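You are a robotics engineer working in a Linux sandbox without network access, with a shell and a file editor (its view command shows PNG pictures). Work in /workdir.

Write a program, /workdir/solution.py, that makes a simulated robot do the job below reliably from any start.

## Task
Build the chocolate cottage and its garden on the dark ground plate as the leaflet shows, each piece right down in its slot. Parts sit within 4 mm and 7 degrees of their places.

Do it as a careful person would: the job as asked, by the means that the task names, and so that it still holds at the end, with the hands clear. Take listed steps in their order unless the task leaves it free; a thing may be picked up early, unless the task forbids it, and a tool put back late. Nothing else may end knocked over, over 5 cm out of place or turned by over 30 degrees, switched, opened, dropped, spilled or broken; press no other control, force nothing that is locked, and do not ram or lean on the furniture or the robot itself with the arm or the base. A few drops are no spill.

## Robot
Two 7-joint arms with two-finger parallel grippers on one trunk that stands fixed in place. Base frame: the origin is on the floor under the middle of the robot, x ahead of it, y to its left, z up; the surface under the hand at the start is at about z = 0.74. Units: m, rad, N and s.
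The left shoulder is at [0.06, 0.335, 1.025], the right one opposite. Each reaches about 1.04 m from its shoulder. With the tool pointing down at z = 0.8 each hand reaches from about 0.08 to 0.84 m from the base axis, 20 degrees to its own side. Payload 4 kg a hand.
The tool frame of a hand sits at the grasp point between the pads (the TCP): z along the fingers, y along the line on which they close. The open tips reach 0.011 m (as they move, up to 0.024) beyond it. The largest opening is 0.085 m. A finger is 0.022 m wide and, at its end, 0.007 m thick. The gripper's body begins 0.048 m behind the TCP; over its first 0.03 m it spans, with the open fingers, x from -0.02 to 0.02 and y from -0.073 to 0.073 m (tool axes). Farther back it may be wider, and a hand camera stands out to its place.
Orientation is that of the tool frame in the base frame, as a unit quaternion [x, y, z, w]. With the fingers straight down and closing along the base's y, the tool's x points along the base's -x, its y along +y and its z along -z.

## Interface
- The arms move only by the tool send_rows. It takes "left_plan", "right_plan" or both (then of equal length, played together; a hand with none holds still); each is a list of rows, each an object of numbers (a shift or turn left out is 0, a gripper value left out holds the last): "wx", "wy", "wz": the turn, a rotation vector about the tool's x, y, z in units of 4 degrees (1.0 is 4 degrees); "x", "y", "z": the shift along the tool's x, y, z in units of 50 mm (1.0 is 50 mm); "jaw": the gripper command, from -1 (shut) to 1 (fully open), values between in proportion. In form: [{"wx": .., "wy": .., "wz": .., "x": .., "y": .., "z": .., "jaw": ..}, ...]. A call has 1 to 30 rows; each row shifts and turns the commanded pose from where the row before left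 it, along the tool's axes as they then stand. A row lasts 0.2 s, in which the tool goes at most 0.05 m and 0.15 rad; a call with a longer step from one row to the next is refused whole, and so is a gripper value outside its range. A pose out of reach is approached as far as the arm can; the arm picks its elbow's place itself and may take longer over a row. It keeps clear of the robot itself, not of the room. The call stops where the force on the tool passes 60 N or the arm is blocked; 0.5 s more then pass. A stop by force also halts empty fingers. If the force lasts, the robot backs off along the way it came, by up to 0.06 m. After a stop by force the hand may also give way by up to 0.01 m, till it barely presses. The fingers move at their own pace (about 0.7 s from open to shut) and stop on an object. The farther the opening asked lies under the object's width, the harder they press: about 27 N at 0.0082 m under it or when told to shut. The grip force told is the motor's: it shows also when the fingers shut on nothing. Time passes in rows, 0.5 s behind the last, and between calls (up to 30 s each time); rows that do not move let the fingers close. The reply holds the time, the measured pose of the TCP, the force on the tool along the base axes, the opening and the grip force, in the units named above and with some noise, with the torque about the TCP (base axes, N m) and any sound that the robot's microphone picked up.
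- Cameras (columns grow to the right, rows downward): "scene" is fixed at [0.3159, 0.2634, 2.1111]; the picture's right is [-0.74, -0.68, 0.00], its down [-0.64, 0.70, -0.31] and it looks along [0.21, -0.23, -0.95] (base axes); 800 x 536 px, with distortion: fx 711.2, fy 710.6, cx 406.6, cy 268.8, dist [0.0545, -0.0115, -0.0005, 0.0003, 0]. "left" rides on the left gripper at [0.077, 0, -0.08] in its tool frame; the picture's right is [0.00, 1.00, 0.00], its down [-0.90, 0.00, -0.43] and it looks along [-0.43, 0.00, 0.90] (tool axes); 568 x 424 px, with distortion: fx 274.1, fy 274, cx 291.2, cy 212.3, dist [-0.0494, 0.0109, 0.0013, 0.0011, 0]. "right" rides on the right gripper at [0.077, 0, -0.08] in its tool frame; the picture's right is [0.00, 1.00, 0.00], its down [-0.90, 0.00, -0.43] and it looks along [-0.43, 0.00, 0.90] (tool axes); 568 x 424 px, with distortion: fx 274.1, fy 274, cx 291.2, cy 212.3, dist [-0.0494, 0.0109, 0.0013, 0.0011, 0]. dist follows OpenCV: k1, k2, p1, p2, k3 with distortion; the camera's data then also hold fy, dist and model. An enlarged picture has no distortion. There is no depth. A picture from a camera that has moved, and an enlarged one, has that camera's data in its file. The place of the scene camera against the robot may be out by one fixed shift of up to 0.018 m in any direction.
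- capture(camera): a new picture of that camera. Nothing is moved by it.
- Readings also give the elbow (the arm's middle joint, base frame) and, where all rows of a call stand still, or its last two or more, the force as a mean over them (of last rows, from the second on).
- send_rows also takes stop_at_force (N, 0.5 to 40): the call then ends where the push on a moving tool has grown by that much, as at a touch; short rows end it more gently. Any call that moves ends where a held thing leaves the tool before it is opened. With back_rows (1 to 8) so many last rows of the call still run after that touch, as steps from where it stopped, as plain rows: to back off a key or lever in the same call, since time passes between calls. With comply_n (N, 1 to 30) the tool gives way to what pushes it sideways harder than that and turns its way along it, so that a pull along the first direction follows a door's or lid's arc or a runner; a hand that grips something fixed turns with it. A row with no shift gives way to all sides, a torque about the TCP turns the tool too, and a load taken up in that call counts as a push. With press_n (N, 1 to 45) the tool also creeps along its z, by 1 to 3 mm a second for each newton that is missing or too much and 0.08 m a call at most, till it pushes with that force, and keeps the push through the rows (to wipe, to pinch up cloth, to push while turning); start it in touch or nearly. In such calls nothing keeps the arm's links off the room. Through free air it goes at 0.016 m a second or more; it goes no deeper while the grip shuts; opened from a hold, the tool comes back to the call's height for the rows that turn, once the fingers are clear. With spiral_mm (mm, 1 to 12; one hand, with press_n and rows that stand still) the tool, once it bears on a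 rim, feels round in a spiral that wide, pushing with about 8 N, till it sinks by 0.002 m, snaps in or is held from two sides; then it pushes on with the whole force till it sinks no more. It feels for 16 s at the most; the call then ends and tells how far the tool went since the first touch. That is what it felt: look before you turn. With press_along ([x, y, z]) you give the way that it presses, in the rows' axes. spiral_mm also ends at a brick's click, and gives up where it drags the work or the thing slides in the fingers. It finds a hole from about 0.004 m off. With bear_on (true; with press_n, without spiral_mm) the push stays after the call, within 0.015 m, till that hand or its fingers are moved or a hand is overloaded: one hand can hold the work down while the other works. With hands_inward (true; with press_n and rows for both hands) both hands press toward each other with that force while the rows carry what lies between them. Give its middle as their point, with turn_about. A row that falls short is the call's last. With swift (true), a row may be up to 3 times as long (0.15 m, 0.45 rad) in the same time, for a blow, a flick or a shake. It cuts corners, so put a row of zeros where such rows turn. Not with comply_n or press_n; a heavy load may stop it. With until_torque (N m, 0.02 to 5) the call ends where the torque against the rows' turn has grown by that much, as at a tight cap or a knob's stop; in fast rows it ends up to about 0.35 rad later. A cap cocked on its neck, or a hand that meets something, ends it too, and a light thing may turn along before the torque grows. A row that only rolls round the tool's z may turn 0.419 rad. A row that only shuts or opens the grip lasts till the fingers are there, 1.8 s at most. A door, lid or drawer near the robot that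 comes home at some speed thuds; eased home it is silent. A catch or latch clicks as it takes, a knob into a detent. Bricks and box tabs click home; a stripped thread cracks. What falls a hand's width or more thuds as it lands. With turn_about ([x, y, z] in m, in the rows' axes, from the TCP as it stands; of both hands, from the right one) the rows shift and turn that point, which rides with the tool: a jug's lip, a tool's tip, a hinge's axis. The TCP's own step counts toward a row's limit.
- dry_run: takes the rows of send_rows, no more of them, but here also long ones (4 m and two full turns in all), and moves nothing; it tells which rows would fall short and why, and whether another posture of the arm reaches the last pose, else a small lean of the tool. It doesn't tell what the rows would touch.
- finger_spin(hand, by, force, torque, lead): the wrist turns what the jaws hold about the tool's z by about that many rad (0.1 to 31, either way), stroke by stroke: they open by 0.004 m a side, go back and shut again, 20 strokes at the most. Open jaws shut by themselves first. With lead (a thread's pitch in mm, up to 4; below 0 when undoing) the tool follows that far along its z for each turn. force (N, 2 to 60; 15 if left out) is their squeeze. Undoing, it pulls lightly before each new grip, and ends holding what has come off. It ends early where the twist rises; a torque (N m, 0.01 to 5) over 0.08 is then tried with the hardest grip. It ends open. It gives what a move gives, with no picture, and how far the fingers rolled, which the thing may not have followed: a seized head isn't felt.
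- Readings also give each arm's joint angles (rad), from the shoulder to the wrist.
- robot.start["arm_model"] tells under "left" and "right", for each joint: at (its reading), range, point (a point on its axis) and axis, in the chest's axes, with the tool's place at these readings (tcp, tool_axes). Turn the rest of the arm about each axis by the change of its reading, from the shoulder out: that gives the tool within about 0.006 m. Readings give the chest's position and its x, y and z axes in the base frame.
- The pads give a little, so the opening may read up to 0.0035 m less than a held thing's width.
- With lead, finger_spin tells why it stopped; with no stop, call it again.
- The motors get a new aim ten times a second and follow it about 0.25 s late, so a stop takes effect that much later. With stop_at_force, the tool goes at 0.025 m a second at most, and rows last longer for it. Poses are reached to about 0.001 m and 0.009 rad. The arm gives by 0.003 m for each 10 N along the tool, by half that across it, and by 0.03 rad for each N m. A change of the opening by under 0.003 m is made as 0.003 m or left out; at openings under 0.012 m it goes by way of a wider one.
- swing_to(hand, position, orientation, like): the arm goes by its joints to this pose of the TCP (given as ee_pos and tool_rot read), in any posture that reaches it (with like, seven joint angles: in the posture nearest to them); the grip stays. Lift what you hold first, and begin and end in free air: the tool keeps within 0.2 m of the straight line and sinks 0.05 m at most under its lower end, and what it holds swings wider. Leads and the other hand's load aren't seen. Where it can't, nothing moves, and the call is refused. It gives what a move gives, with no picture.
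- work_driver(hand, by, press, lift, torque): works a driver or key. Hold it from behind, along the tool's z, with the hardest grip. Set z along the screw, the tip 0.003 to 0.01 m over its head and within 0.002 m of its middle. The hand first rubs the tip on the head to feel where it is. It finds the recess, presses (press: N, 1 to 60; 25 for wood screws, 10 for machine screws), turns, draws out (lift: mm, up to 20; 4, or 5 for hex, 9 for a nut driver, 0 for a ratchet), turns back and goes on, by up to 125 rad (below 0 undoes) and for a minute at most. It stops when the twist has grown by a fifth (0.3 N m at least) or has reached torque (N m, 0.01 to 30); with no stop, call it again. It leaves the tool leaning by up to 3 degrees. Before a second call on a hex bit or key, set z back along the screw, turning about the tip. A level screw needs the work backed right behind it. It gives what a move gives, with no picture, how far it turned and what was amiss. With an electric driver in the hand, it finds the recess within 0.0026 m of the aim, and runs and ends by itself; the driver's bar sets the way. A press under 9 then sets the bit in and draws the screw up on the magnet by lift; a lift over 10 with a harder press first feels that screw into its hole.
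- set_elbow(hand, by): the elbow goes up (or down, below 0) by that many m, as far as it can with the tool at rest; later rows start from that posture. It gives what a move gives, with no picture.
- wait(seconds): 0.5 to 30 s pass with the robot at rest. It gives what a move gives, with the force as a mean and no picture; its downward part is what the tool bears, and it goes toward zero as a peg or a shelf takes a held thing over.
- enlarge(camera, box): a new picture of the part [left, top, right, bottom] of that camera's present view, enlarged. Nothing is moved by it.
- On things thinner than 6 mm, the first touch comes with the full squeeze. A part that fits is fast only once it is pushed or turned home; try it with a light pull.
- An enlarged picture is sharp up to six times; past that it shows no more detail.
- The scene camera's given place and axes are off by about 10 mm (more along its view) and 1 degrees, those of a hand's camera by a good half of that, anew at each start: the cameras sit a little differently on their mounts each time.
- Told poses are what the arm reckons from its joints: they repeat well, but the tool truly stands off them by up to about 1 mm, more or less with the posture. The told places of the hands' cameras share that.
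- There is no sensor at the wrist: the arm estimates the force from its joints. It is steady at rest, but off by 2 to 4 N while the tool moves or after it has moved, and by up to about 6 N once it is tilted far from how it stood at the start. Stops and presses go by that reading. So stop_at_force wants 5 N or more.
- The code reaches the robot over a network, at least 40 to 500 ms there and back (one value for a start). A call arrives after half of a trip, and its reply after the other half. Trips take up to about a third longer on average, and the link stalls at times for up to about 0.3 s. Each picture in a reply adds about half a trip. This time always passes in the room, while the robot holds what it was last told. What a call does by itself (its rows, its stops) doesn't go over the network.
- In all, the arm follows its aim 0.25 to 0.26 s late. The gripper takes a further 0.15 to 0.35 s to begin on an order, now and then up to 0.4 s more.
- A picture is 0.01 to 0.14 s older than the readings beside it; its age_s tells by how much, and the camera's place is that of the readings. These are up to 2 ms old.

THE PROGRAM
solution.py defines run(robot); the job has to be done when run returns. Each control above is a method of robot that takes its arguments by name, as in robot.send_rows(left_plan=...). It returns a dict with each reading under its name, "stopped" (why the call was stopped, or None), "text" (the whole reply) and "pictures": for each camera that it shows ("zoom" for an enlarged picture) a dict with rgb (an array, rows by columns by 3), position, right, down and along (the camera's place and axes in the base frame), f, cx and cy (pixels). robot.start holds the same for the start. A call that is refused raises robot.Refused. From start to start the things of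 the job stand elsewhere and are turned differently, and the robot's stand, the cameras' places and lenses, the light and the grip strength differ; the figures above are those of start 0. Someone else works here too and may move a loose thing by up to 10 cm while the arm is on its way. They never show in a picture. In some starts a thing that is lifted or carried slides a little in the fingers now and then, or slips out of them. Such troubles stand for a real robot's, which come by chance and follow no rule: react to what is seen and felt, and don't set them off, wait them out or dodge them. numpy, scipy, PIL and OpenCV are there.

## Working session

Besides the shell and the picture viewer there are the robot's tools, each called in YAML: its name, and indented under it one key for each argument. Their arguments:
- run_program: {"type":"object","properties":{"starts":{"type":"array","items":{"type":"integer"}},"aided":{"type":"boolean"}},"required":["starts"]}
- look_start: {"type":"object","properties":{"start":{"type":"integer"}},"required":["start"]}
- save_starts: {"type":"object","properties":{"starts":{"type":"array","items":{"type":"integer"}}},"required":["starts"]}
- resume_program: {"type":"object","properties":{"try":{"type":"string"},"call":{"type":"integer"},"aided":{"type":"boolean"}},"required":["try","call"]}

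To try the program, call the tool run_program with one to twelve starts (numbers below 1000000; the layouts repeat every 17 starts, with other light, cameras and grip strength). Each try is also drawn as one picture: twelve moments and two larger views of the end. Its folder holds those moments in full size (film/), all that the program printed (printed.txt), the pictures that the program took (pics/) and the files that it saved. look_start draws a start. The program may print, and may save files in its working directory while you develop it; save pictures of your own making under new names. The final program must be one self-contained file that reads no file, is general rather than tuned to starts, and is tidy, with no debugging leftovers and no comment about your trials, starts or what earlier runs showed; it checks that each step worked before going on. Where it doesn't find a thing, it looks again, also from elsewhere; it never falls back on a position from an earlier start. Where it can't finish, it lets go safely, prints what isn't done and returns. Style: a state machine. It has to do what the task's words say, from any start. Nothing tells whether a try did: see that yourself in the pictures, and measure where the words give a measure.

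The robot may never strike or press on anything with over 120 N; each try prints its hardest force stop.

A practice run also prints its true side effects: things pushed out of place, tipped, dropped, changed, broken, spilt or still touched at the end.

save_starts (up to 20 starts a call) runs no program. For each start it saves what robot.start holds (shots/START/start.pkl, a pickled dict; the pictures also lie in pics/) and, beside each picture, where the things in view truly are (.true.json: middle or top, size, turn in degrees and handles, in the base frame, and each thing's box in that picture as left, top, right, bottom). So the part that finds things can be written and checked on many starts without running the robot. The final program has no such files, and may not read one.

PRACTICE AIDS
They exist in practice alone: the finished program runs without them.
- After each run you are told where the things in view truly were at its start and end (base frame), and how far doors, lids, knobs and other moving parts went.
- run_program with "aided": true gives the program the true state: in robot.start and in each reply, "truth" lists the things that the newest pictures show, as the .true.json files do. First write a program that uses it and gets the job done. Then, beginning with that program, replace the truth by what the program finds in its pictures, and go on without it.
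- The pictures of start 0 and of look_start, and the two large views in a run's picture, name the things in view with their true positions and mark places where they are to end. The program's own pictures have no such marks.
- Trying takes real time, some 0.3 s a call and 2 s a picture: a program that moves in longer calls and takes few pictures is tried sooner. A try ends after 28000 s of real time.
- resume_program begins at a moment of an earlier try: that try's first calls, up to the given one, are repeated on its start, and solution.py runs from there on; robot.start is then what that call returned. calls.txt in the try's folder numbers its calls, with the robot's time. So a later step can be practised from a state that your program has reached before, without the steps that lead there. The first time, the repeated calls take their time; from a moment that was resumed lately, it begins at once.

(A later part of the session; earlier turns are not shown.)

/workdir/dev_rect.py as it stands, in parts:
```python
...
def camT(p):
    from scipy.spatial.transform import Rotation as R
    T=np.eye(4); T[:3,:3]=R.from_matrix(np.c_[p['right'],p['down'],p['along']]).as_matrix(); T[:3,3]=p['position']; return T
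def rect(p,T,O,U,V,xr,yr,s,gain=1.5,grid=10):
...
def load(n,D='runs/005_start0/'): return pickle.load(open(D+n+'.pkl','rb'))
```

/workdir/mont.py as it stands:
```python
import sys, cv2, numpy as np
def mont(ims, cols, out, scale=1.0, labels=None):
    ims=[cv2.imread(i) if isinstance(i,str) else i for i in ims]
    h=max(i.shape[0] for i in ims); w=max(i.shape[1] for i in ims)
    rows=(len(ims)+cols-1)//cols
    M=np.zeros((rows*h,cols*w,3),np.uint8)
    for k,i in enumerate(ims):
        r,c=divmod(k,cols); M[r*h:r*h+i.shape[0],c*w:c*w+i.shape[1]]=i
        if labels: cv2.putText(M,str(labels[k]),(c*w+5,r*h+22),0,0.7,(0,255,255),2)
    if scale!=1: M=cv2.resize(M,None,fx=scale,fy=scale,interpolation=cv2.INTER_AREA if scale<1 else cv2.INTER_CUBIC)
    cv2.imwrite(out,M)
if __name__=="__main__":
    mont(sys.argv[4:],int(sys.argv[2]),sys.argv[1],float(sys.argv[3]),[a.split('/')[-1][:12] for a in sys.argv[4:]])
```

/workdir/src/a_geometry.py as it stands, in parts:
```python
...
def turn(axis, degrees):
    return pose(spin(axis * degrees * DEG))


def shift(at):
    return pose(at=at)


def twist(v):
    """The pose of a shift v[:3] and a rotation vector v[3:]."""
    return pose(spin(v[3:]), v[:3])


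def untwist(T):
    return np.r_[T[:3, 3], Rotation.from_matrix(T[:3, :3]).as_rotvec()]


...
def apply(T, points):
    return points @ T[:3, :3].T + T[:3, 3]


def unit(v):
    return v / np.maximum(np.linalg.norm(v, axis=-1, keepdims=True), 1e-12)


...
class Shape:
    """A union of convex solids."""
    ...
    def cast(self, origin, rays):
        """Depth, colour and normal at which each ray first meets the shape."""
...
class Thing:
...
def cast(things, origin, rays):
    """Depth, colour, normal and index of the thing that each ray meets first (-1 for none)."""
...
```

View /workdir/v/a.png

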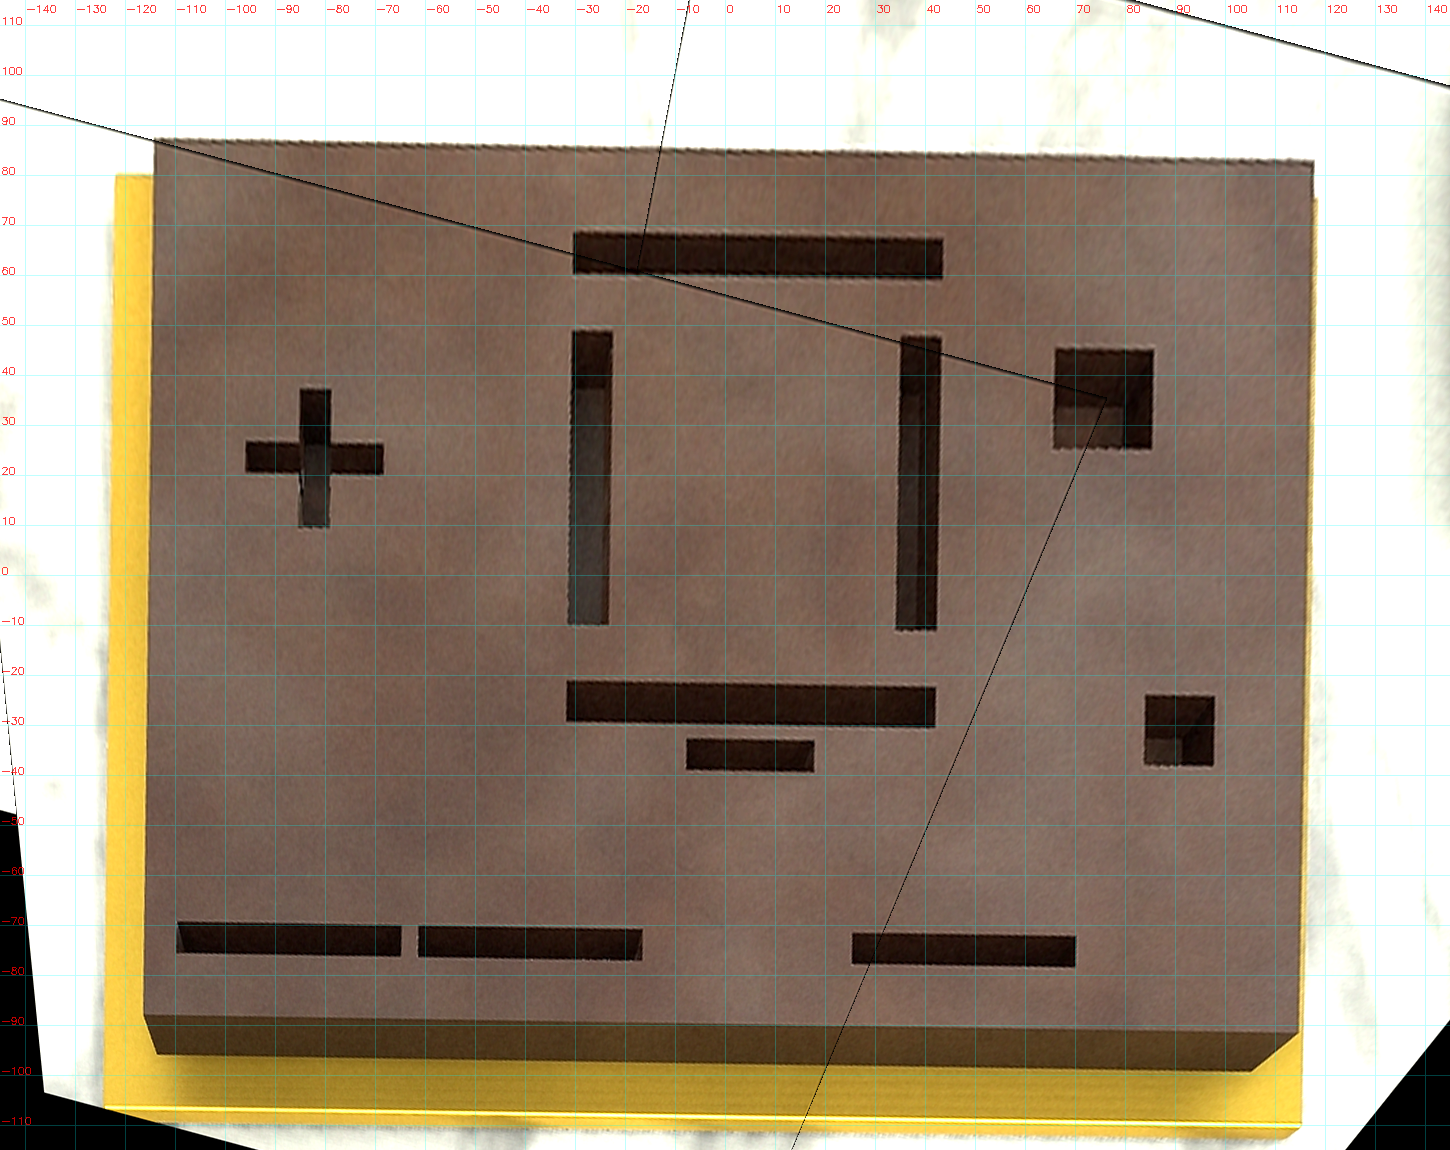

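```bash
cd /workdir; cat > src/d_vision.py <<'E'


# ---------------------------------------------------------------- fitting models to the edges in pictures

class Link:
    """A pose in a chain. With a spread (mm and degrees along its own axes) a fit may change it."""

    def __init__(self, base, spread=None):
        self.base, self.change = base, np.zeros(6)
        self.spread = None if spread is None else np.array(spread) * np.repeat([MM, DEG], 3)

    @property
    def pose(self):
        return self.base @ twist(self.change)


def compose(chain):
    T = np.eye(4)
    for link in chain:
        T = T @ link.pose
    return T


@dataclass(eq=False)
class Item:
    """A shape at the end of a chain of links; one that is not traced only hides others."""
    shape: Shape
    chain: list
    traced: bool = True

    @property
    def pose(self):
        return compose(self.chain)


class View:
    """A picture free of distortion, with the chain of its camera and the items that it may show."""

    def __init__(self, picture, chain, items=()):
        self.f, self.centre = float(picture["f"]), np.array([picture["cx"], picture["cy"]], float)
        self.rgb = np.asarray(picture["rgb"], np.float32)[..., :3]
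        if picture.get("dist") is not None:
            lens = np.array([[self.f, 0, self.centre[0]], [0, picture["fy"], self.centre[1]], [0, 0, 1]])
            plain = lens.copy()
            plain[1, 1] = self.f
            self.rgb = cv2.undistort(self.rgb, lens, np.asarray(picture["dist"], float), None, plain)
        self.size = np.array(self.rgb.shape[1::-1])
        self.chain, self.items = chain, list(items)

    @property
    def pose(self):
        return compose(self.chain)

    def project(self, points):
        local = apply(inv(self.pose), points)
        return self.f * local[..., :2] / np.maximum(local[..., 2:], 1e-3) + self.centre, local[..., 2]

    def rays(self, pixels):
        flat = (np.atleast_2d(pixels) - self.centre) / self.f
        return unit(np.c_[flat, np.ones(len(flat))]) @ self.pose[:3, :3].T

    def shows(self, pixels, margin=3):
        return ((pixels >= margin) & (pixels < self.size - 1 - margin)).all(-1)

    def sample(self, pixels):
        pixels = pixels.astype(np.float32)
        return cv2.remap(self.rgb, pixels[..., 0], pixels[..., 1], cv2.INTER_LINEAR, borderMode=cv2.BORDER_REPLICATE)


def outline_points(view, item, spacing):
    """Points, with their directions, along the item's outlines and creases that face the camera."""
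    T = item.pose
    a, b, n1, n2 = item.shape.edges.transpose(1, 0, 2)
    to_eye = apply(inv(T), view.pose[:3, 3]) - a
    front1, front2 = (n1 * to_eye).sum(1) > 0, (n2 * to_eye).sum(1) > 0
    chosen = (front1 != front2) | (front1 & ((n1 * n2).sum(1) < 0.6))
    a, b = apply(T, a[chosen]), apply(T, b[chosen])
    (pa, da), (pb, db) = view.project(a), view.project(b)
    length = np.where(np.minimum(da, db) > 0.02, np.linalg.norm(pb - pa, axis=1), 0)
    counts = np.where(length > 2.5, np.clip(length // spacing, 1, 150), 0).astype(int)
    edge = np.repeat(np.arange(len(a)), counts)
    share = (np.arange(len(edge)) - np.repeat(np.cumsum(counts) - counts, counts) + 0.5) / counts[edge]
    points, along = a[edge] + (b - a)[edge] * share[:, None], unit(pb - pa)[edge]
    inside = view.shows(view.project(points)[0], 4)
    return points[inside], along[inside]


class Trace:
    """The visible edges of one item in one view, and what the picture shows across each of them."""

    def __init__(self, view, item, things, links, spacing=7):
        self.view, self.item = view, item
        eye = view.pose[:3, 3]
        points, along = outline_points(view, item, spacing)
        pixels, across = view.project(points)[0], along[:, ::-1] * [-1, 1]
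        rays = view.rays(np.vstack([pixels, pixels - 1.5 * across, pixels + 1.5 * across]))
        depth, colour, normal, owner = [np.split(v, 3) for v in cast(things, eye, rays)]
        seen = depth[0] > np.linalg.norm(points - eye, axis=1) - 0.25 * MM
        contrast = PALETTE[colour[2]] - PALETTE[colour[1]]
        marked = np.linalg.norm(contrast, axis=1) > 0
        jump = np.abs(np.minimum(depth[1], 9) - np.minimum(depth[2], 9)) > 6 * MM
        keep = seen & (marked | jump | ((normal[1] * normal[2]).sum(1) < 0.6))
        self.points, self.pixels, self.along, self.across = points[keep], pixels[keep], along[keep], across[keep]
        self.contrast, self.marked = unit(contrast[keep]), marked[keep]
        self.per_mm = view.f * MM / view.project(self.points)[1]
        self.rates = self._rates(links)

    def _rates(self, links):
        """By how many pixels each edge moves across itself for a change of each link."""
        view = self.view
        aside = ((self.pixels - view.centre) * self.across).sum(1) / view.f
        pull = (np.c_[self.across, -aside] * (self.per_mm / MM)[:, None]) @ view.pose[:3, :3].T
        rates = np.zeros((len(pull), 6 * len(links)))
        for sign, chain in ((1, self.item.chain), (-1, view.chain)):
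            for i, link in enumerate(chain):
                if link in links:
                    T, k = compose(chain[:i + 1]), 6 * links.index(link)
                    rates[:, k:k + 3] += sign * pull @ T[:3, :3]
                    rates[:, k + 3:k + 6] += sign * np.cross(self.points - T[:3, 3], pull) @ T[:3, :3]
        return rates

    def scan(self, reach):
        """Strength (0 to 1, at peaks only) and exact offset of the picture's edges across each model edge."""
        steps = np.arange(-reach - 3, reach + 4)
        line = self.pixels[:, None] + steps[None, :, None] * self.across[:, None]
        profile = np.mean([self.view.sample(line + k * self.along[:, None]) for k in (-2, -1, 0, 1, 2)], axis=0)
        slope = gaussian_filter1d(profile, 1.0, axis=1, order=1)
        plain = np.linalg.norm(slope, axis=2)
        rise = np.where(self.marked[:, None], np.maximum((slope * self.contrast[:, None]).sum(2), 0.15 * plain), plain)
        before, here, after = rise[:, 2:-4], rise[:, 3:-3], rise[:, 4:-2]
        peak = (here >= before) & (here > after) & self.view.shows(line[:, 3:-3], 1)
        relative = here / (profile[:, 3:-3].mean(2) + 25)
        strength = np.where(peak, relative ** 2 / (relative ** 2 + 0.05 ** 2), 0)
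        fine = np.where(peak, (before - after) / np.minimum(2 * (before - 2 * here + after), -1e-6), 0)
        return strength * np.where(self.marked, 1, 0.5)[:, None], steps[3:-3] + fine


def trace_all(views, links):
    traces = []
    for view in views:
        things = [Thing("", item.shape, item.pose) for item in view.items]
        traces += [Trace(view, item, things, links) for item in view.items if item.traced]
    return [t for t in traces if len(t.points)]


def best_step(rates, strength, now, spread):
    """Cross-entropy search for the change that lays the most model edges on edges of the pictures."""
    rng = np.random.default_rng(0)
    some = rng.permutation(len(rates))[:600]
    rates, strength = rates[some], strength[some]
    rows, reach = np.arange(len(rates)), strength.shape[1] // 2
    best, centre, root = np.zeros(len(now)), np.zeros(len(now)), np.diag(1.3 * spread)
    offsets = np.arange(2 * reach + 1)
    for _ in range(6):
        blur = max(1.2, 0.22 * np.median(np.linalg.norm(rates @ root, axis=1)))
        kernel = np.exp(-0.5 * (np.subtract.outer(offsets, offsets) / blur) ** 2)
        table = np.zeros((len(rates), 2 * reach + 3), np.float32)
        for k in offsets:
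            table[:, k + 1] = (strength * kernel[k]).max(1)
        tries = np.vstack([best, centre + rng.standard_normal((1200, len(now))) @ root.T])
        cells = np.clip(np.rint(tries @ rates.T).astype(int) + reach + 1, 0, 2 * reach + 2)
        score = table[rows, cells].mean(1) - 0.002 * (((tries + now) / spread) ** 2).sum(1)
        elite = tries[np.argsort(-score)[:50]]
        best, centre = elite[0], elite[:15].mean(0)
        root = np.linalg.cholesky(np.cov(elite.T) + np.diag((0.02 * spread) ** 2))
    return best


def fit(views, links, search=True):
    """Changes the links till the traced items lie on the pictures' edges; gives the links' covariance."""
    spread = np.concatenate([link.spread for link in links])
    covariance = np.diag(spread ** 2)
    for wide in ([True] if search else []) + [False, False]:
        traces = trace_all(views, links)
        if not traces:
            break
        rates, per_mm = np.vstack([t.rates for t in traces]), np.concatenate([t.per_mm for t in traces])
        reach = int(np.clip(3 * np.percentile(np.linalg.norm(rates * spread, axis=1), 90), 8, 70)) if wide else 8
        strength, offset = (np.vstack(v) for v in zip(*[t.scan(reach) for t in traces]))
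        now = np.concatenate([link.change for link in links])
        step = best_step(rates, strength, now, spread) if wide else np.zeros(len(now))
        noise = np.hypot(0.5, 0.12 * per_mm)
        for slack in (5, 3.5, 2.5, 2, 1.5, 1.5):
            miss = offset - (rates @ step)[:, None]
            belief = strength * np.exp(-0.5 * (miss / (slack * noise)[:, None]) ** 2)
            pick = np.arange(len(rates)), belief.argmax(1)
            weighted = rates.T * (belief[pick] / (3 * noise) ** 2)
            covariance = np.linalg.inv(weighted @ rates + np.diag(spread ** -2.0))
            step = covariance @ (weighted @ offset[pick] - now / spread ** 2)
        for link, change in zip(links, step.reshape(-1, 6)):
            link.change = link.change + change
    return covariance


def agreement(views, item):
    """The share of the item's colour edges that the pictures show, and how many were looked at."""
    hits = []
    for view in views:
        if item in view.items:
            trace = Trace(view, item, [Thing("", i.shape, i.pose) for i in view.items], [])
            if trace.marked.any():
                strength, offset = trace.scan(5)
                close = np.abs(offset) < (1.2 + 0.35 * trace.per_mm)[:, None]
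                hits += list(((strength * close).max(1) > 0.3)[trace.marked])
    return (float(np.mean(hits)) if hits else 0.0), len(hits)
E
cat > dev_core.py <<'E'
import glob,pickle
exec(''.join(open(f).read() for f in sorted(glob.glob('/workdir/src/[a-d]_*.py'))))
from dev_rect import rect,load,camT,drawgrid
from mont import mont
np.set_printoptions(precision=2,suppress=True,linewidth=160)
def overlay(view,scale=1,gain=1.5,flip=True):
    im=cv2.convertScaleAbs(view.rgb[...,::-1],alpha=gain)
    im=cv2.resize(im,None,fx=scale,fy=scale,interpolation=cv2.INTER_CUBIC)
    for t in trace_all([view],[]):
        s,o=t.scan(5); ok=(s*(np.abs(o)<(1.2+0.35*t.per_mm)[:,None])).max(1)>0.3*np.where(t.marked,1,.5)
        for p,k,m in zip(t.pixels,ok,t.marked):
            q=np.rint((p+0.5)*scale-0.5).astype(int)
            cv2.circle(im,(int(q[0]),int(q[1])),1,((0,255,0) if m else (255,200,0)) if k else ((0,0,255) if m else (255,0,255)),-1)
    return im[::-1,::-1].copy() if flip else im
def mmdeg(v): return np.r_[v[:3]*1000,np.degrees(v[3:])]
E
python3 - <<'E'
import cv2,numpy as np
H=cv2.getPerspectiveTransform(np.float32([(154,138),(1314,160),(1298,1033),(144,1015)]),np.float32([(-120,90),(120,90),(120,-90),(-120,-90)]))
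S=dict(bg=[(573,232),(943,238),(942,280),(573,274)],fg=[(567,681),(936,687),(935,728),(567,721)],lw=[(572,330),(613,331),(608,625),(568,624)],rw=[(901,336),(941,337),(936,631),(896,630)],
door=[(687,739),(814,741),(814,772),(687,770)],ch=[(1055,348),(1154,350),(1152,450),(1053,448)],st=[(1145,695),(1215,696),(1214,766),(1144,765)],h=[(246,440),(384,443),(383,474),(246,471)],v=[(300,388),(331,389),(329,528),(299,527)],
f1=[(178,921),(402,925),(401,956),(177,952)],f2=[(419,925),(642,929),(642,961),(418,957)],f3=[(852,933),(1076,936),(1075,967),(852,964)])
for k,p in S.items():
    q=cv2.perspectiveTransform(np.float32([p]),H)[0]
    print(k,q.mean(0).round(1),round((q[1,0]+q[2,0]-q[0,0]-q[3,0])/2,1),round((q[0,1]+q[1,1]-q[2,1]-q[3,1])/2,1))
E
```

```text
bg [ 5.  68.2] 76.5 8.6
fg [  5.1 -23.9] 76.5 8.3
lw [-29.   22.1] 8.4 60.4
rw [39.  22.1] 8.3 60.4
door [  5.  -34.5] 26.4 6.4
ch [77.2 40.1] 20.6 20.6
st [ 94.2 -27.8] 14.6 14.4
h [-86.1  25.3] 28.4 6.4
v [-86.1  25.1] 6.3 28.5
f1 [-90.  -73.7] 46.4 6.4
f2 [-40.1 -73.9] 46.4 6.6
f3 [ 50.  -73.9] 46.5 6.4
```

```bash
cd /workdir; cat > dev_cal.py <<'E'
from dev_core import *
import os
SL=[(5,68,76,8),(5,-24,76,8),(-29,22,8,60),(39,22,8,60),(5,-34.5,26,6),(77,40,20,20),(94,-28,14,14),(-86,25,28,6),(-86,25,6,28),(-90,-74,46,6),(-40,-74,46,6),(50,-74,46,6)]
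def plate(c=0.3,g=5):
    return Shape([box((-132,132),(-102,102),(0,g),'gold'),box((-120,120),(-90,90),(g,17),'dark')]+[box((x-w/2-c,x+w/2+c),(y-h/2-c,y+h/2+c),(16,17.02),'slot',paint=True) for x,y,w,h in SL])
st=pickle.load(open('shots/0/start.pkl','rb'))
NOM={}
for h in HANDS:
    m=st['arm_model'][h]; T=pose(Rotation.from_matrix(np.array(m['tool_axes']).T).as_matrix(),st[h+'_ee_pos'])
    NOM[h]=inv(T)@camT(st['pictures'][h])
if __name__=='__main__':
    print(NOM, [mmdeg(untwist(NOM[h])) for h in HANDS])
    P=Link(shift([0.722,-0.071,0.74])@turn(Z,-95),[1,1,0.1,0.01,0.01,0.5]); it=Item(plate(),[P])
    M={h:Link(NOM[h],[5,5,5,.6,.6,.6]) for h in HANDS}
    views=[];S=[]
    for n in 'rp0 rp1 rp2 rp3 lp0 lp1'.split():
        if not os.path.exists(f'runs/005_start0/{n}.pkl'): continue
        h=load(n)['hand']; tool=camT(load(n+'_0'))@inv(NOM[h])
        s=Link(tool,[6,6,6,.6,.6,.6]); 
        v0=View(load(n),[s,Link(NOM[h])],[it]); fit([v0],[s])
        vs=[View(load(n+'_%d'%i),[s,Link(NOM[h])],[it]) for i in range(4)]
        fit(vs,[s],False); print(n,mmdeg(s.change),agreement(vs,it), 'cam',mmdeg(untwist(inv(tool@NOM[h])@vs[0].pose)))
        M[h].change=untwist(inv(tool@NOM[h])@vs[0].pose)
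        S.append((h,tool,vs[0].pose,vs))
    L=[]
    for h,tool,cam,vs in S:
        s=Link(tool,[.5,.5,.5,.08,.08,.08]); s.change=untwist(inv(tool)@cam@inv(M[h].pose)); L.append(s)
        for v in vs: v.chain=[s,M[h]]
        views+=vs
    for k in range(2): C=fit(views,[P,M['left'],M['right']]+L,False)
    for l in [P,M['left'],M['right']]+L: print(mmdeg(l.change))
    print(mmdeg(np.sqrt(np.diag(C))[6:12]),mmdeg(np.sqrt(np.diag(C))[12:18]))
    pickle.dump({h:M[h].pose for h in HANDS},open('cal0.pkl','wb'))
    mont([overlay(v,1.5,2) for v in (views[0],views[5],views[-1],views[-4])],2,'v/a.png')
    # per-edge bias
    tr=trace_all(views,[]); R={}
    for t in tr:
        s,o=t.scan(5); k=s.argmax(1); ok=s.max(1)>0.5; loc=apply(inv(P.pose),t.points)*1000
        for i in np.nonzero(ok&t.marked)[0]:
            z=round(loc[i,2],2); out=np.sign(t.contrast[i].sum())
            R.setdefault(z,[]).append(o[i,k[i]]/t.per_mm[i]*out)
    for z,v in sorted(R.items()):
        if len(v)>30: print(z,len(v),np.round(np.percentile(v,[10,50,90]),2))
E
time python3 dev_cal.py
```

```text
{'left': array([[ 0.  , -0.9 , -0.43,  0.08],
       [ 1.  ,  0.  , -0.  , -0.  ],
       [ 0.  , -0.43,  0.9 , -0.08],
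       [ 0.  ,  0.  ,  0.  ,  1.  ]]), 'right': array([[ 0.  , -0.9 , -0.43,  0.08],
       [ 1.  ,  0.  , -0.  , -0.  ],
       [ 0.  , -0.43,  0.9 , -0.08],
       [ 0.  ,  0.  ,  0.  ,  1.  ]])} [array([ 77.77,  -0.48, -79.73, -19.98, -20.06,  88.32]), array([ 77.21,  -0.67, -80.39, -19.99, -20.04,  88.31])]
rp0 [ 2.91  0.56  8.42  0.64  0.4  -0.05] (1.0, 1926) cam [ 1.4  -5.51  6.1   0.4  -0.56 -0.32]
rp1 [ 2.2  -0.26  8.57  0.54  0.4  -0.  ] (0.999450247388675, 1819) cam [ 0.51 -4.94  6.55  0.4  -0.49 -0.24]
rp2 [ 1.47  0.18  8.68  0.76  0.36 -0.06] (0.9982174688057041, 1683) cam [ 1.16 -4.41  6.98  0.36 -0.65 -0.38]
lp0 [ 1.87  0.02 -9.79 -0.09  0.31 -0.8 ] (0.996130458817026, 1809) cam [-1.19  3.11 -9.83  0.31  0.42 -0.68]
lp1 [ 2.15  0.4  -9.93 -0.05  0.35 -0.9 ] (0.9958133971291866, 1672) cam [ -0.9    2.99 -10.09   0.35   0.44  -0.79]
[ 0.82  0.31 -0.   -0.   -0.   -0.38]
[-0.08  3.47 -9.47  0.32  0.16 -0.47]
[ 1.58 -5.07  6.37  0.39 -0.79 -0.02]
[ 0.26  0.18 -0.02 -0.04  0.02  0.  ]
[-0.   -0.25  0.03 -0.01  0.01  0.02]
[-0.24  0.09  0.07  0.07 -0.02 -0.01]
[-0.02 -0.23  0.01  0.01 -0.01  0.03]
[ 0.03  0.23 -0.11 -0.01  0.02 -0.04]
[1.05 0.53 0.5  0.06 0.16 0.16] [0.89 0.47 0.41 0.05 0.14 0.17]
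-0.0 642 [-0.44 -0.25  0.05]
5.0 1679 [-0.4  -0.    0.08]
17.0 1447 [-0.05  0.03  0.18]
17.02 5103 [-0.19 -0.07  0.  ]
real	0m4.376s
user	0m3.972s
sys	0m0.339s
```

View /workdir/v/a.png

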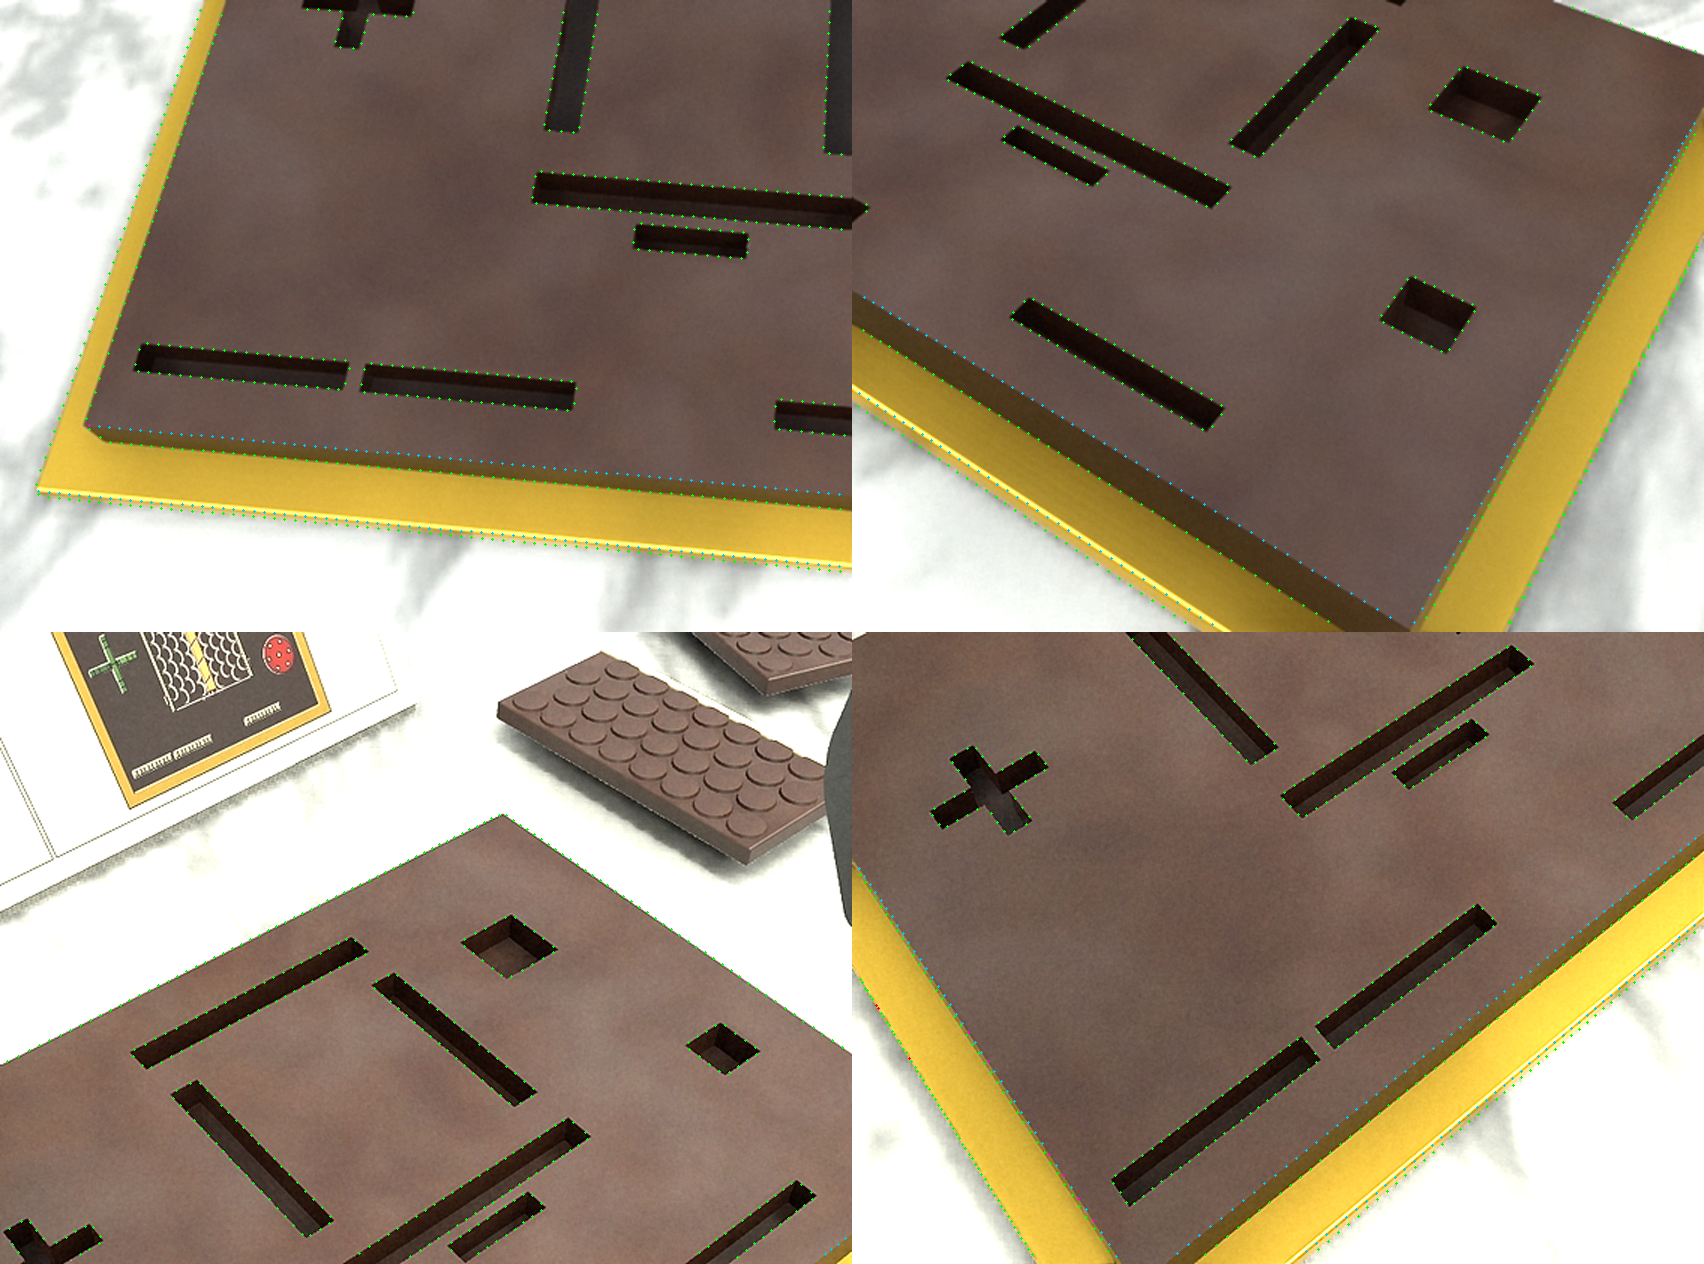

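```bash
cd /workdir; cat > dev_m1.py <<'E'
from dev_cal import *
CAL=pickle.load(open('cal0.pkl','rb'))
def cam(p): return camT(p)@inv(NOM[p['hand']])@CAL[p['hand']]
def face(n,c,yaw,half,xr,yr,s,z0=0.744,gain=1.4):
    p=load(n); a=np.radians(yaw); U=np.array([np.cos(a),np.sin(a),0]); V=np.array([-np.sin(a),np.cos(a),0])
    return rect(p,cam(p),np.array([c[0],c[1],z0])-V*half*MM,U,Z,xr,yr,s,gain,5 if s>7 else 10)
def top(n,c,yaw,z,xr,yr,s,gain=1.4):
    p=load(n); a=np.radians(yaw); U=np.array([np.cos(a),np.sin(a),0]); V=np.array([-np.sin(a),np.cos(a),0])
    return rect(p,cam(p),np.array([c[0],c[1],z]),U,V,xr,yr,s,gain,5 if s>7 else 10)
if __name__=='__main__':
    A=np.hstack([face('lt_0',(0.662,-0.295),-98,3,(-32,33),(0,105),8),face('ut_0',(0.65,-0.384),-98,3,(-32,33),(0,105),8),face('gab_0',(0.66,0.334),-82,4,(-58,58),(0,105),8)])
    B=np.hstack([face('fe_0',(0.563,-0.281),-98,3,(-28,28),(0,70),8),face('wall_0',(0.561,0.32),-82,4,(-47,47),(0,70),8),face('door_0',(0.578,0.201),-82,3,(-18,18),(0,70),8),face('chim_0',(0.711,0.22),-82,10,(-15,15),(0,70),8),face('chim_0',(0.711,0.22),-82,10,(-15,15),(60,130),8)])
    cv2.imwrite('v/a.png',np.vstack([A,B]))
E
python3 dev_m1.py
```

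```text
(no output)
```

View /workdir/v/a.png

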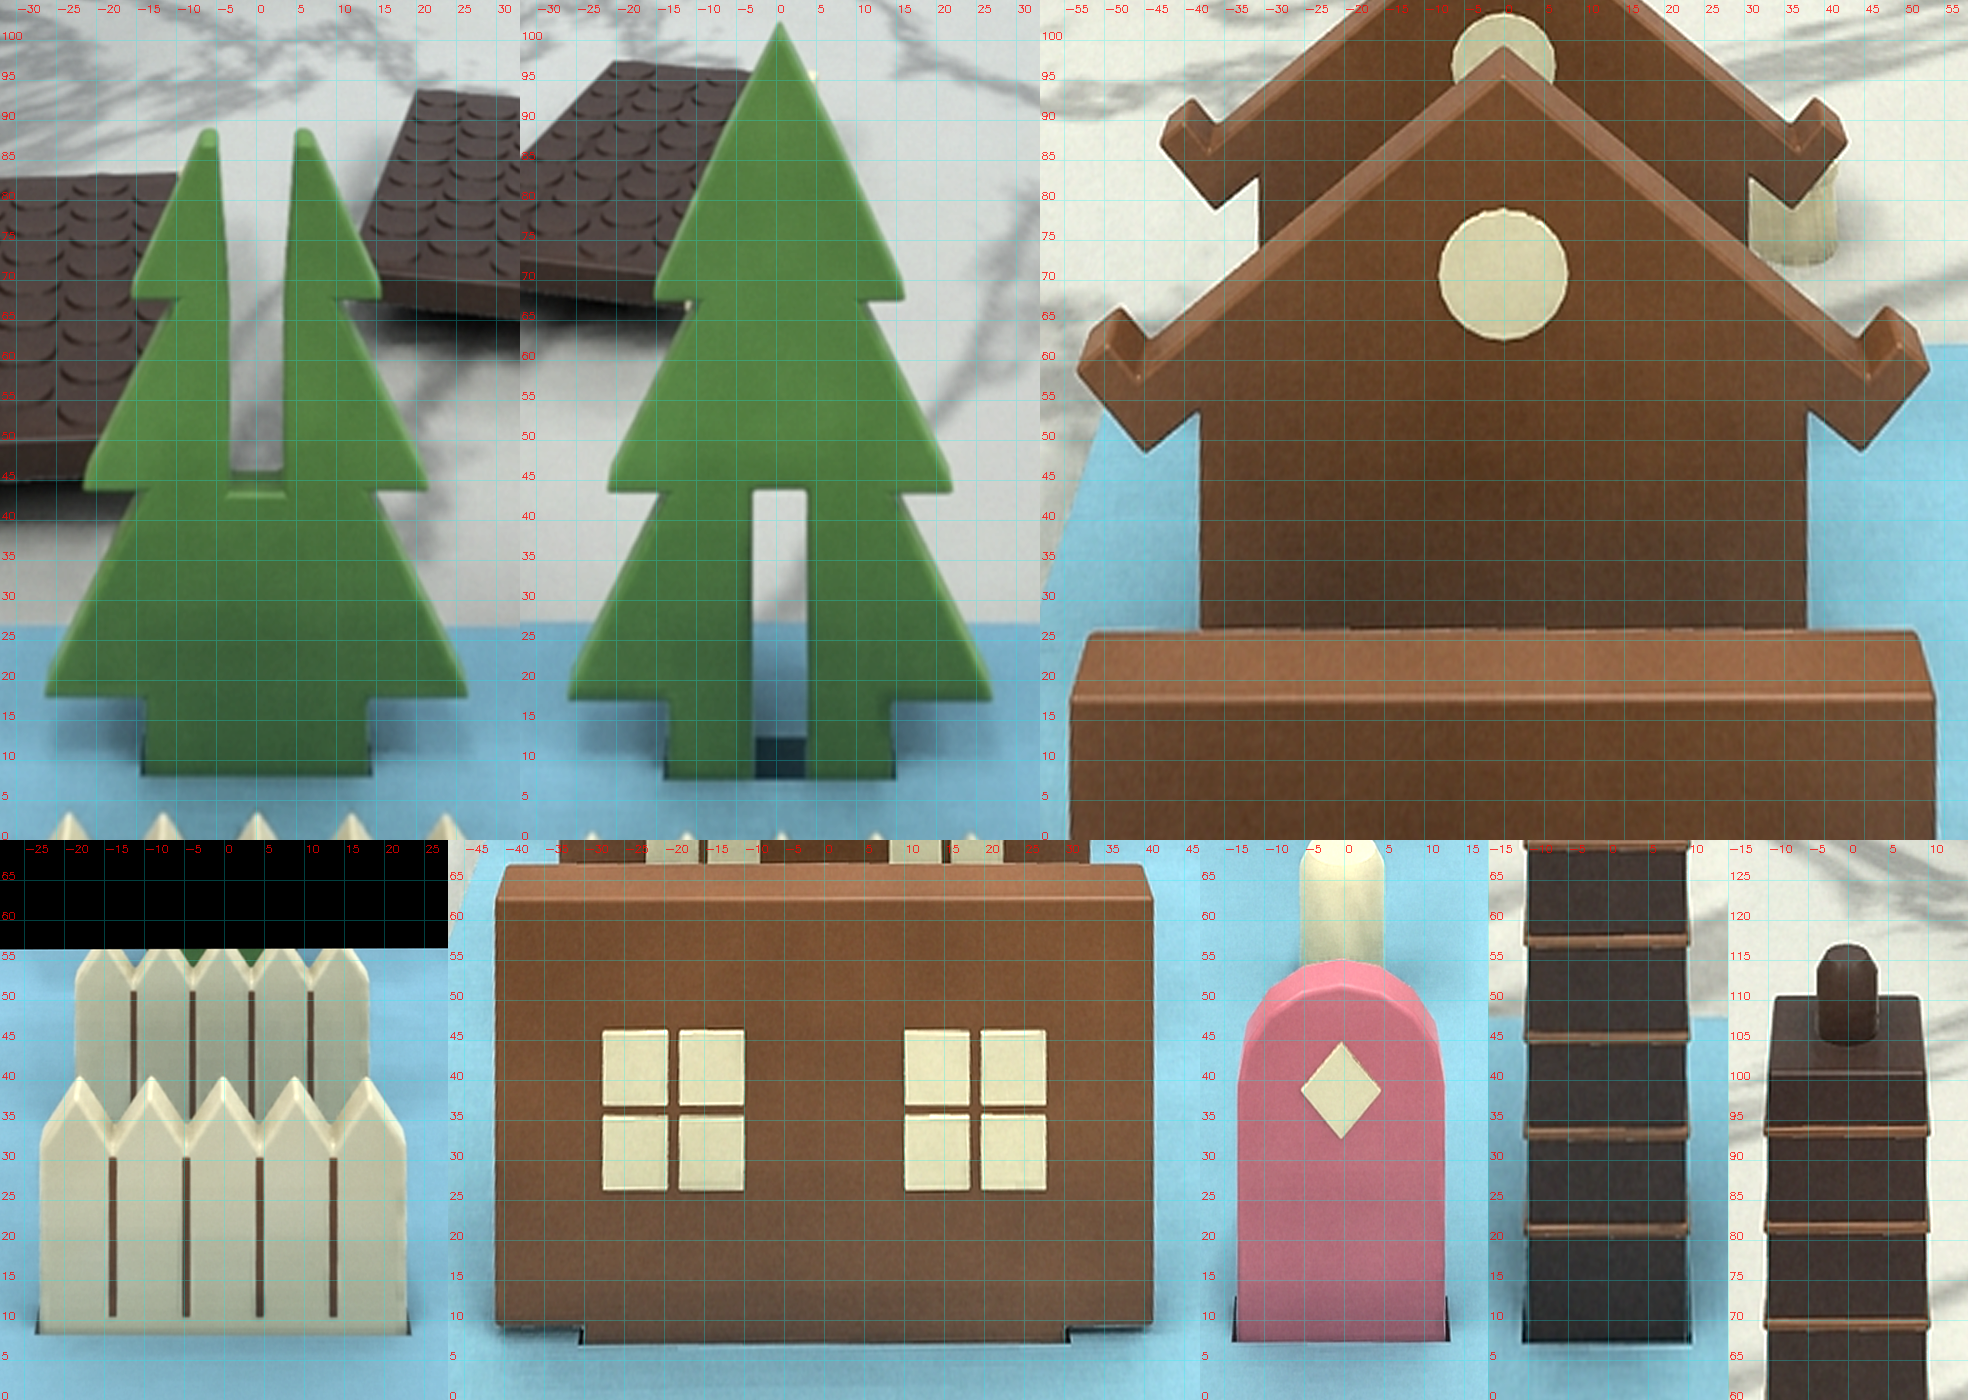

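```bash
cd /workdir; cat > dev_m2.py <<'E'
from dev_m1 import *
def facing(n,c,z0,xr,yr,s):
    p=load(n); T=cam(p); d=np.array([c[0],c[1],0])-T[:3,3]; d[2]=0; d=unit(d)
    print(n,'elev',np.degrees(np.arctan2(T[2,3]-z0,np.linalg.norm(np.array(c)-T[:2,3]))))
    return rect(p,T,[c[0],c[1],z0],np.cross(d,Z),Z,xr,yr,s,1.2,5)
A=np.hstack([top('roof_0',(0.789,-0.274),-93,0.757,(-40,40),(-70,70),6,2),top('rrack_0',(0.613,-0.288),-98,0.752,(-50,130),(-90,90),6*140/180)[:840],top('wafer_0',(0.726,-0.507),-119,0.7455,(-15,15),(-70,70),6)])
B=np.hstack([top('lrack_0',(0.66,0.334),-82,0.752,(-70,170),(-140,90),2.6)[:560],facing('hats_0',(0.802,0.167),0.74,(-22,22),(-12,28),14),facing('hats_1',(0.79,0.294),0.74,(-13,13),(-12,28),14),facing('stalk_0',(0.642,0.21),0.744,(-12,12),(0,40),14)])
mont([A,B],1,'v/a.png'); im=cv2.imread('v/a.png'); cv2.imwrite('v/a.png',im[:1400])
E
python3 dev_m2.py
```

```text
hats_0 elev 22.316520517568453
hats_1 elev 34.09616841480693
stalk_0 elev 39.25774753048753
```

View /workdir/v/a.png

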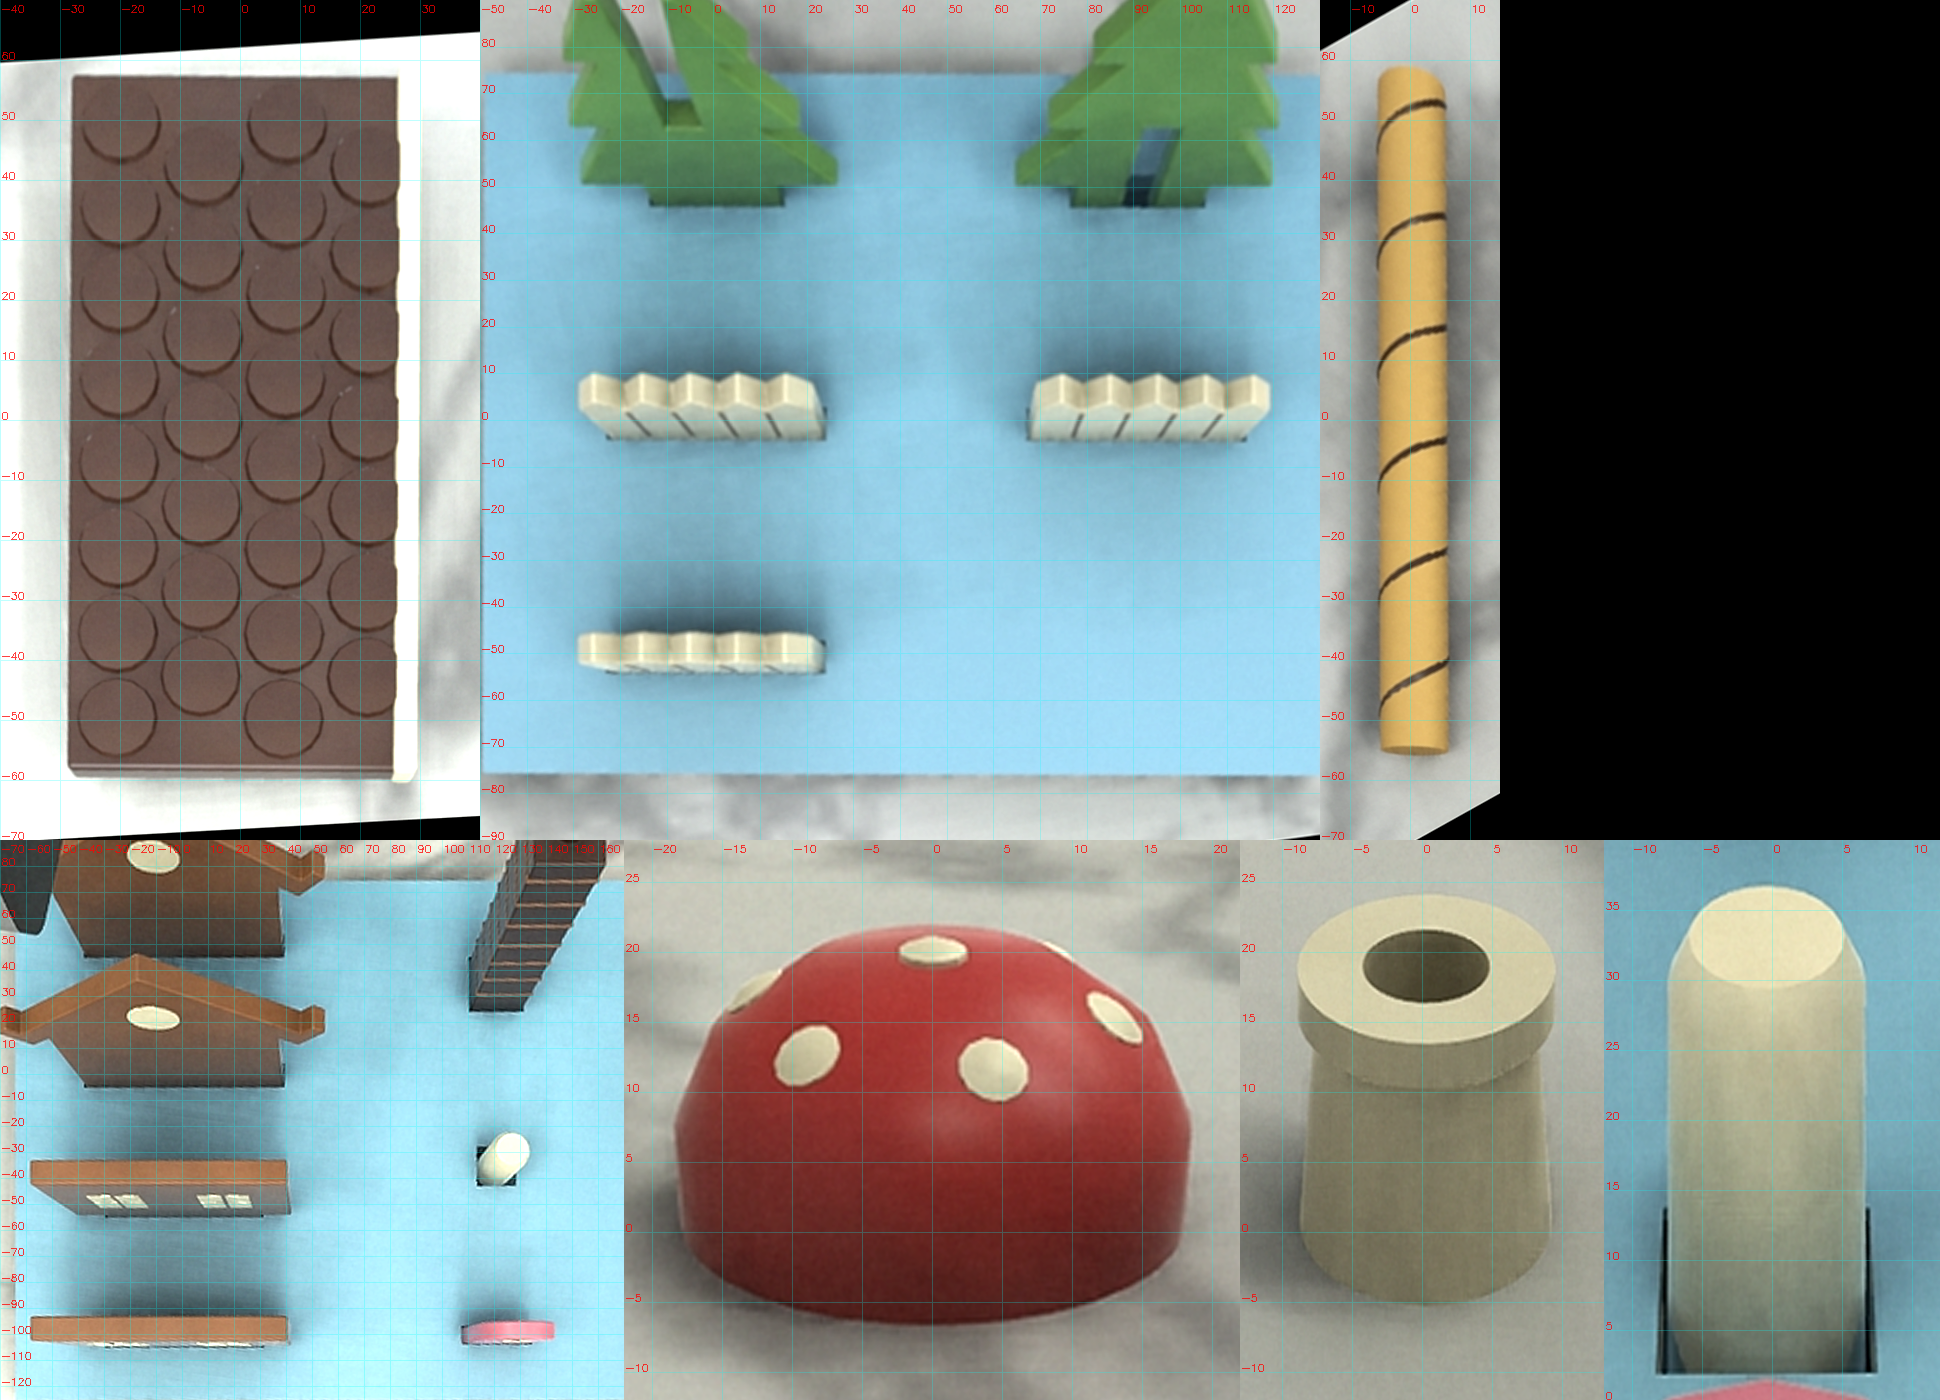

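```bash
cd /workdir; cat > dev_m3.py <<'E'
from dev_m1 import *
def und(n):
    p=load(n); p['rgb']=View(p,[]).rgb.astype(np.uint8); p['fy']=p['f']; return p
def top2(n,c,yaw,z,xr,yr,s):
    p=und(n); a=np.radians(yaw); U=np.array([np.cos(a),np.sin(a),0]); V=np.array([-np.sin(a),np.cos(a),0])
    return rect(p,cam(p),np.array([c[0],c[1],z]),U,V,xr,yr,s,1.2,20)
def grip(n,yaw,ax,xr,yr,s):
    p=load(n); rd=p['read']; T=pose(Rotation.from_quat(rd['left_tool_rot']).as_matrix(),rd['left_ee_pos'])
    return rect(p,cam(p),T[:3,3],T[:3,ax],-T[:3,2],xr,yr,s,2.2,10)
A=np.hstack([top2('lrack',(0.66,0.334),-82,0.752,(-80,190),(-140,100),2.5),top2('rrack',(0.613,-0.288),-98,0.752,(-60,140),(-120,120),2.5),grip('g2z-85',0,1,(-80,80),(-30,120),4)])
B=np.hstack([grip('g0z',0,0,(-70,115),(-25,215),3.3),grip('g1z',0,1,(-85,85),(-25,215),3.3),grip('g2z100',0,1,(-80,80),(-25,215),3.3)])
mont([B,A],1,'v/a.png'); im=cv2.imread('v/a.png'); cv2.imwrite('v/a.png',im[:1392])
E
python3 dev_m3.py
```

```text
(no output)
```

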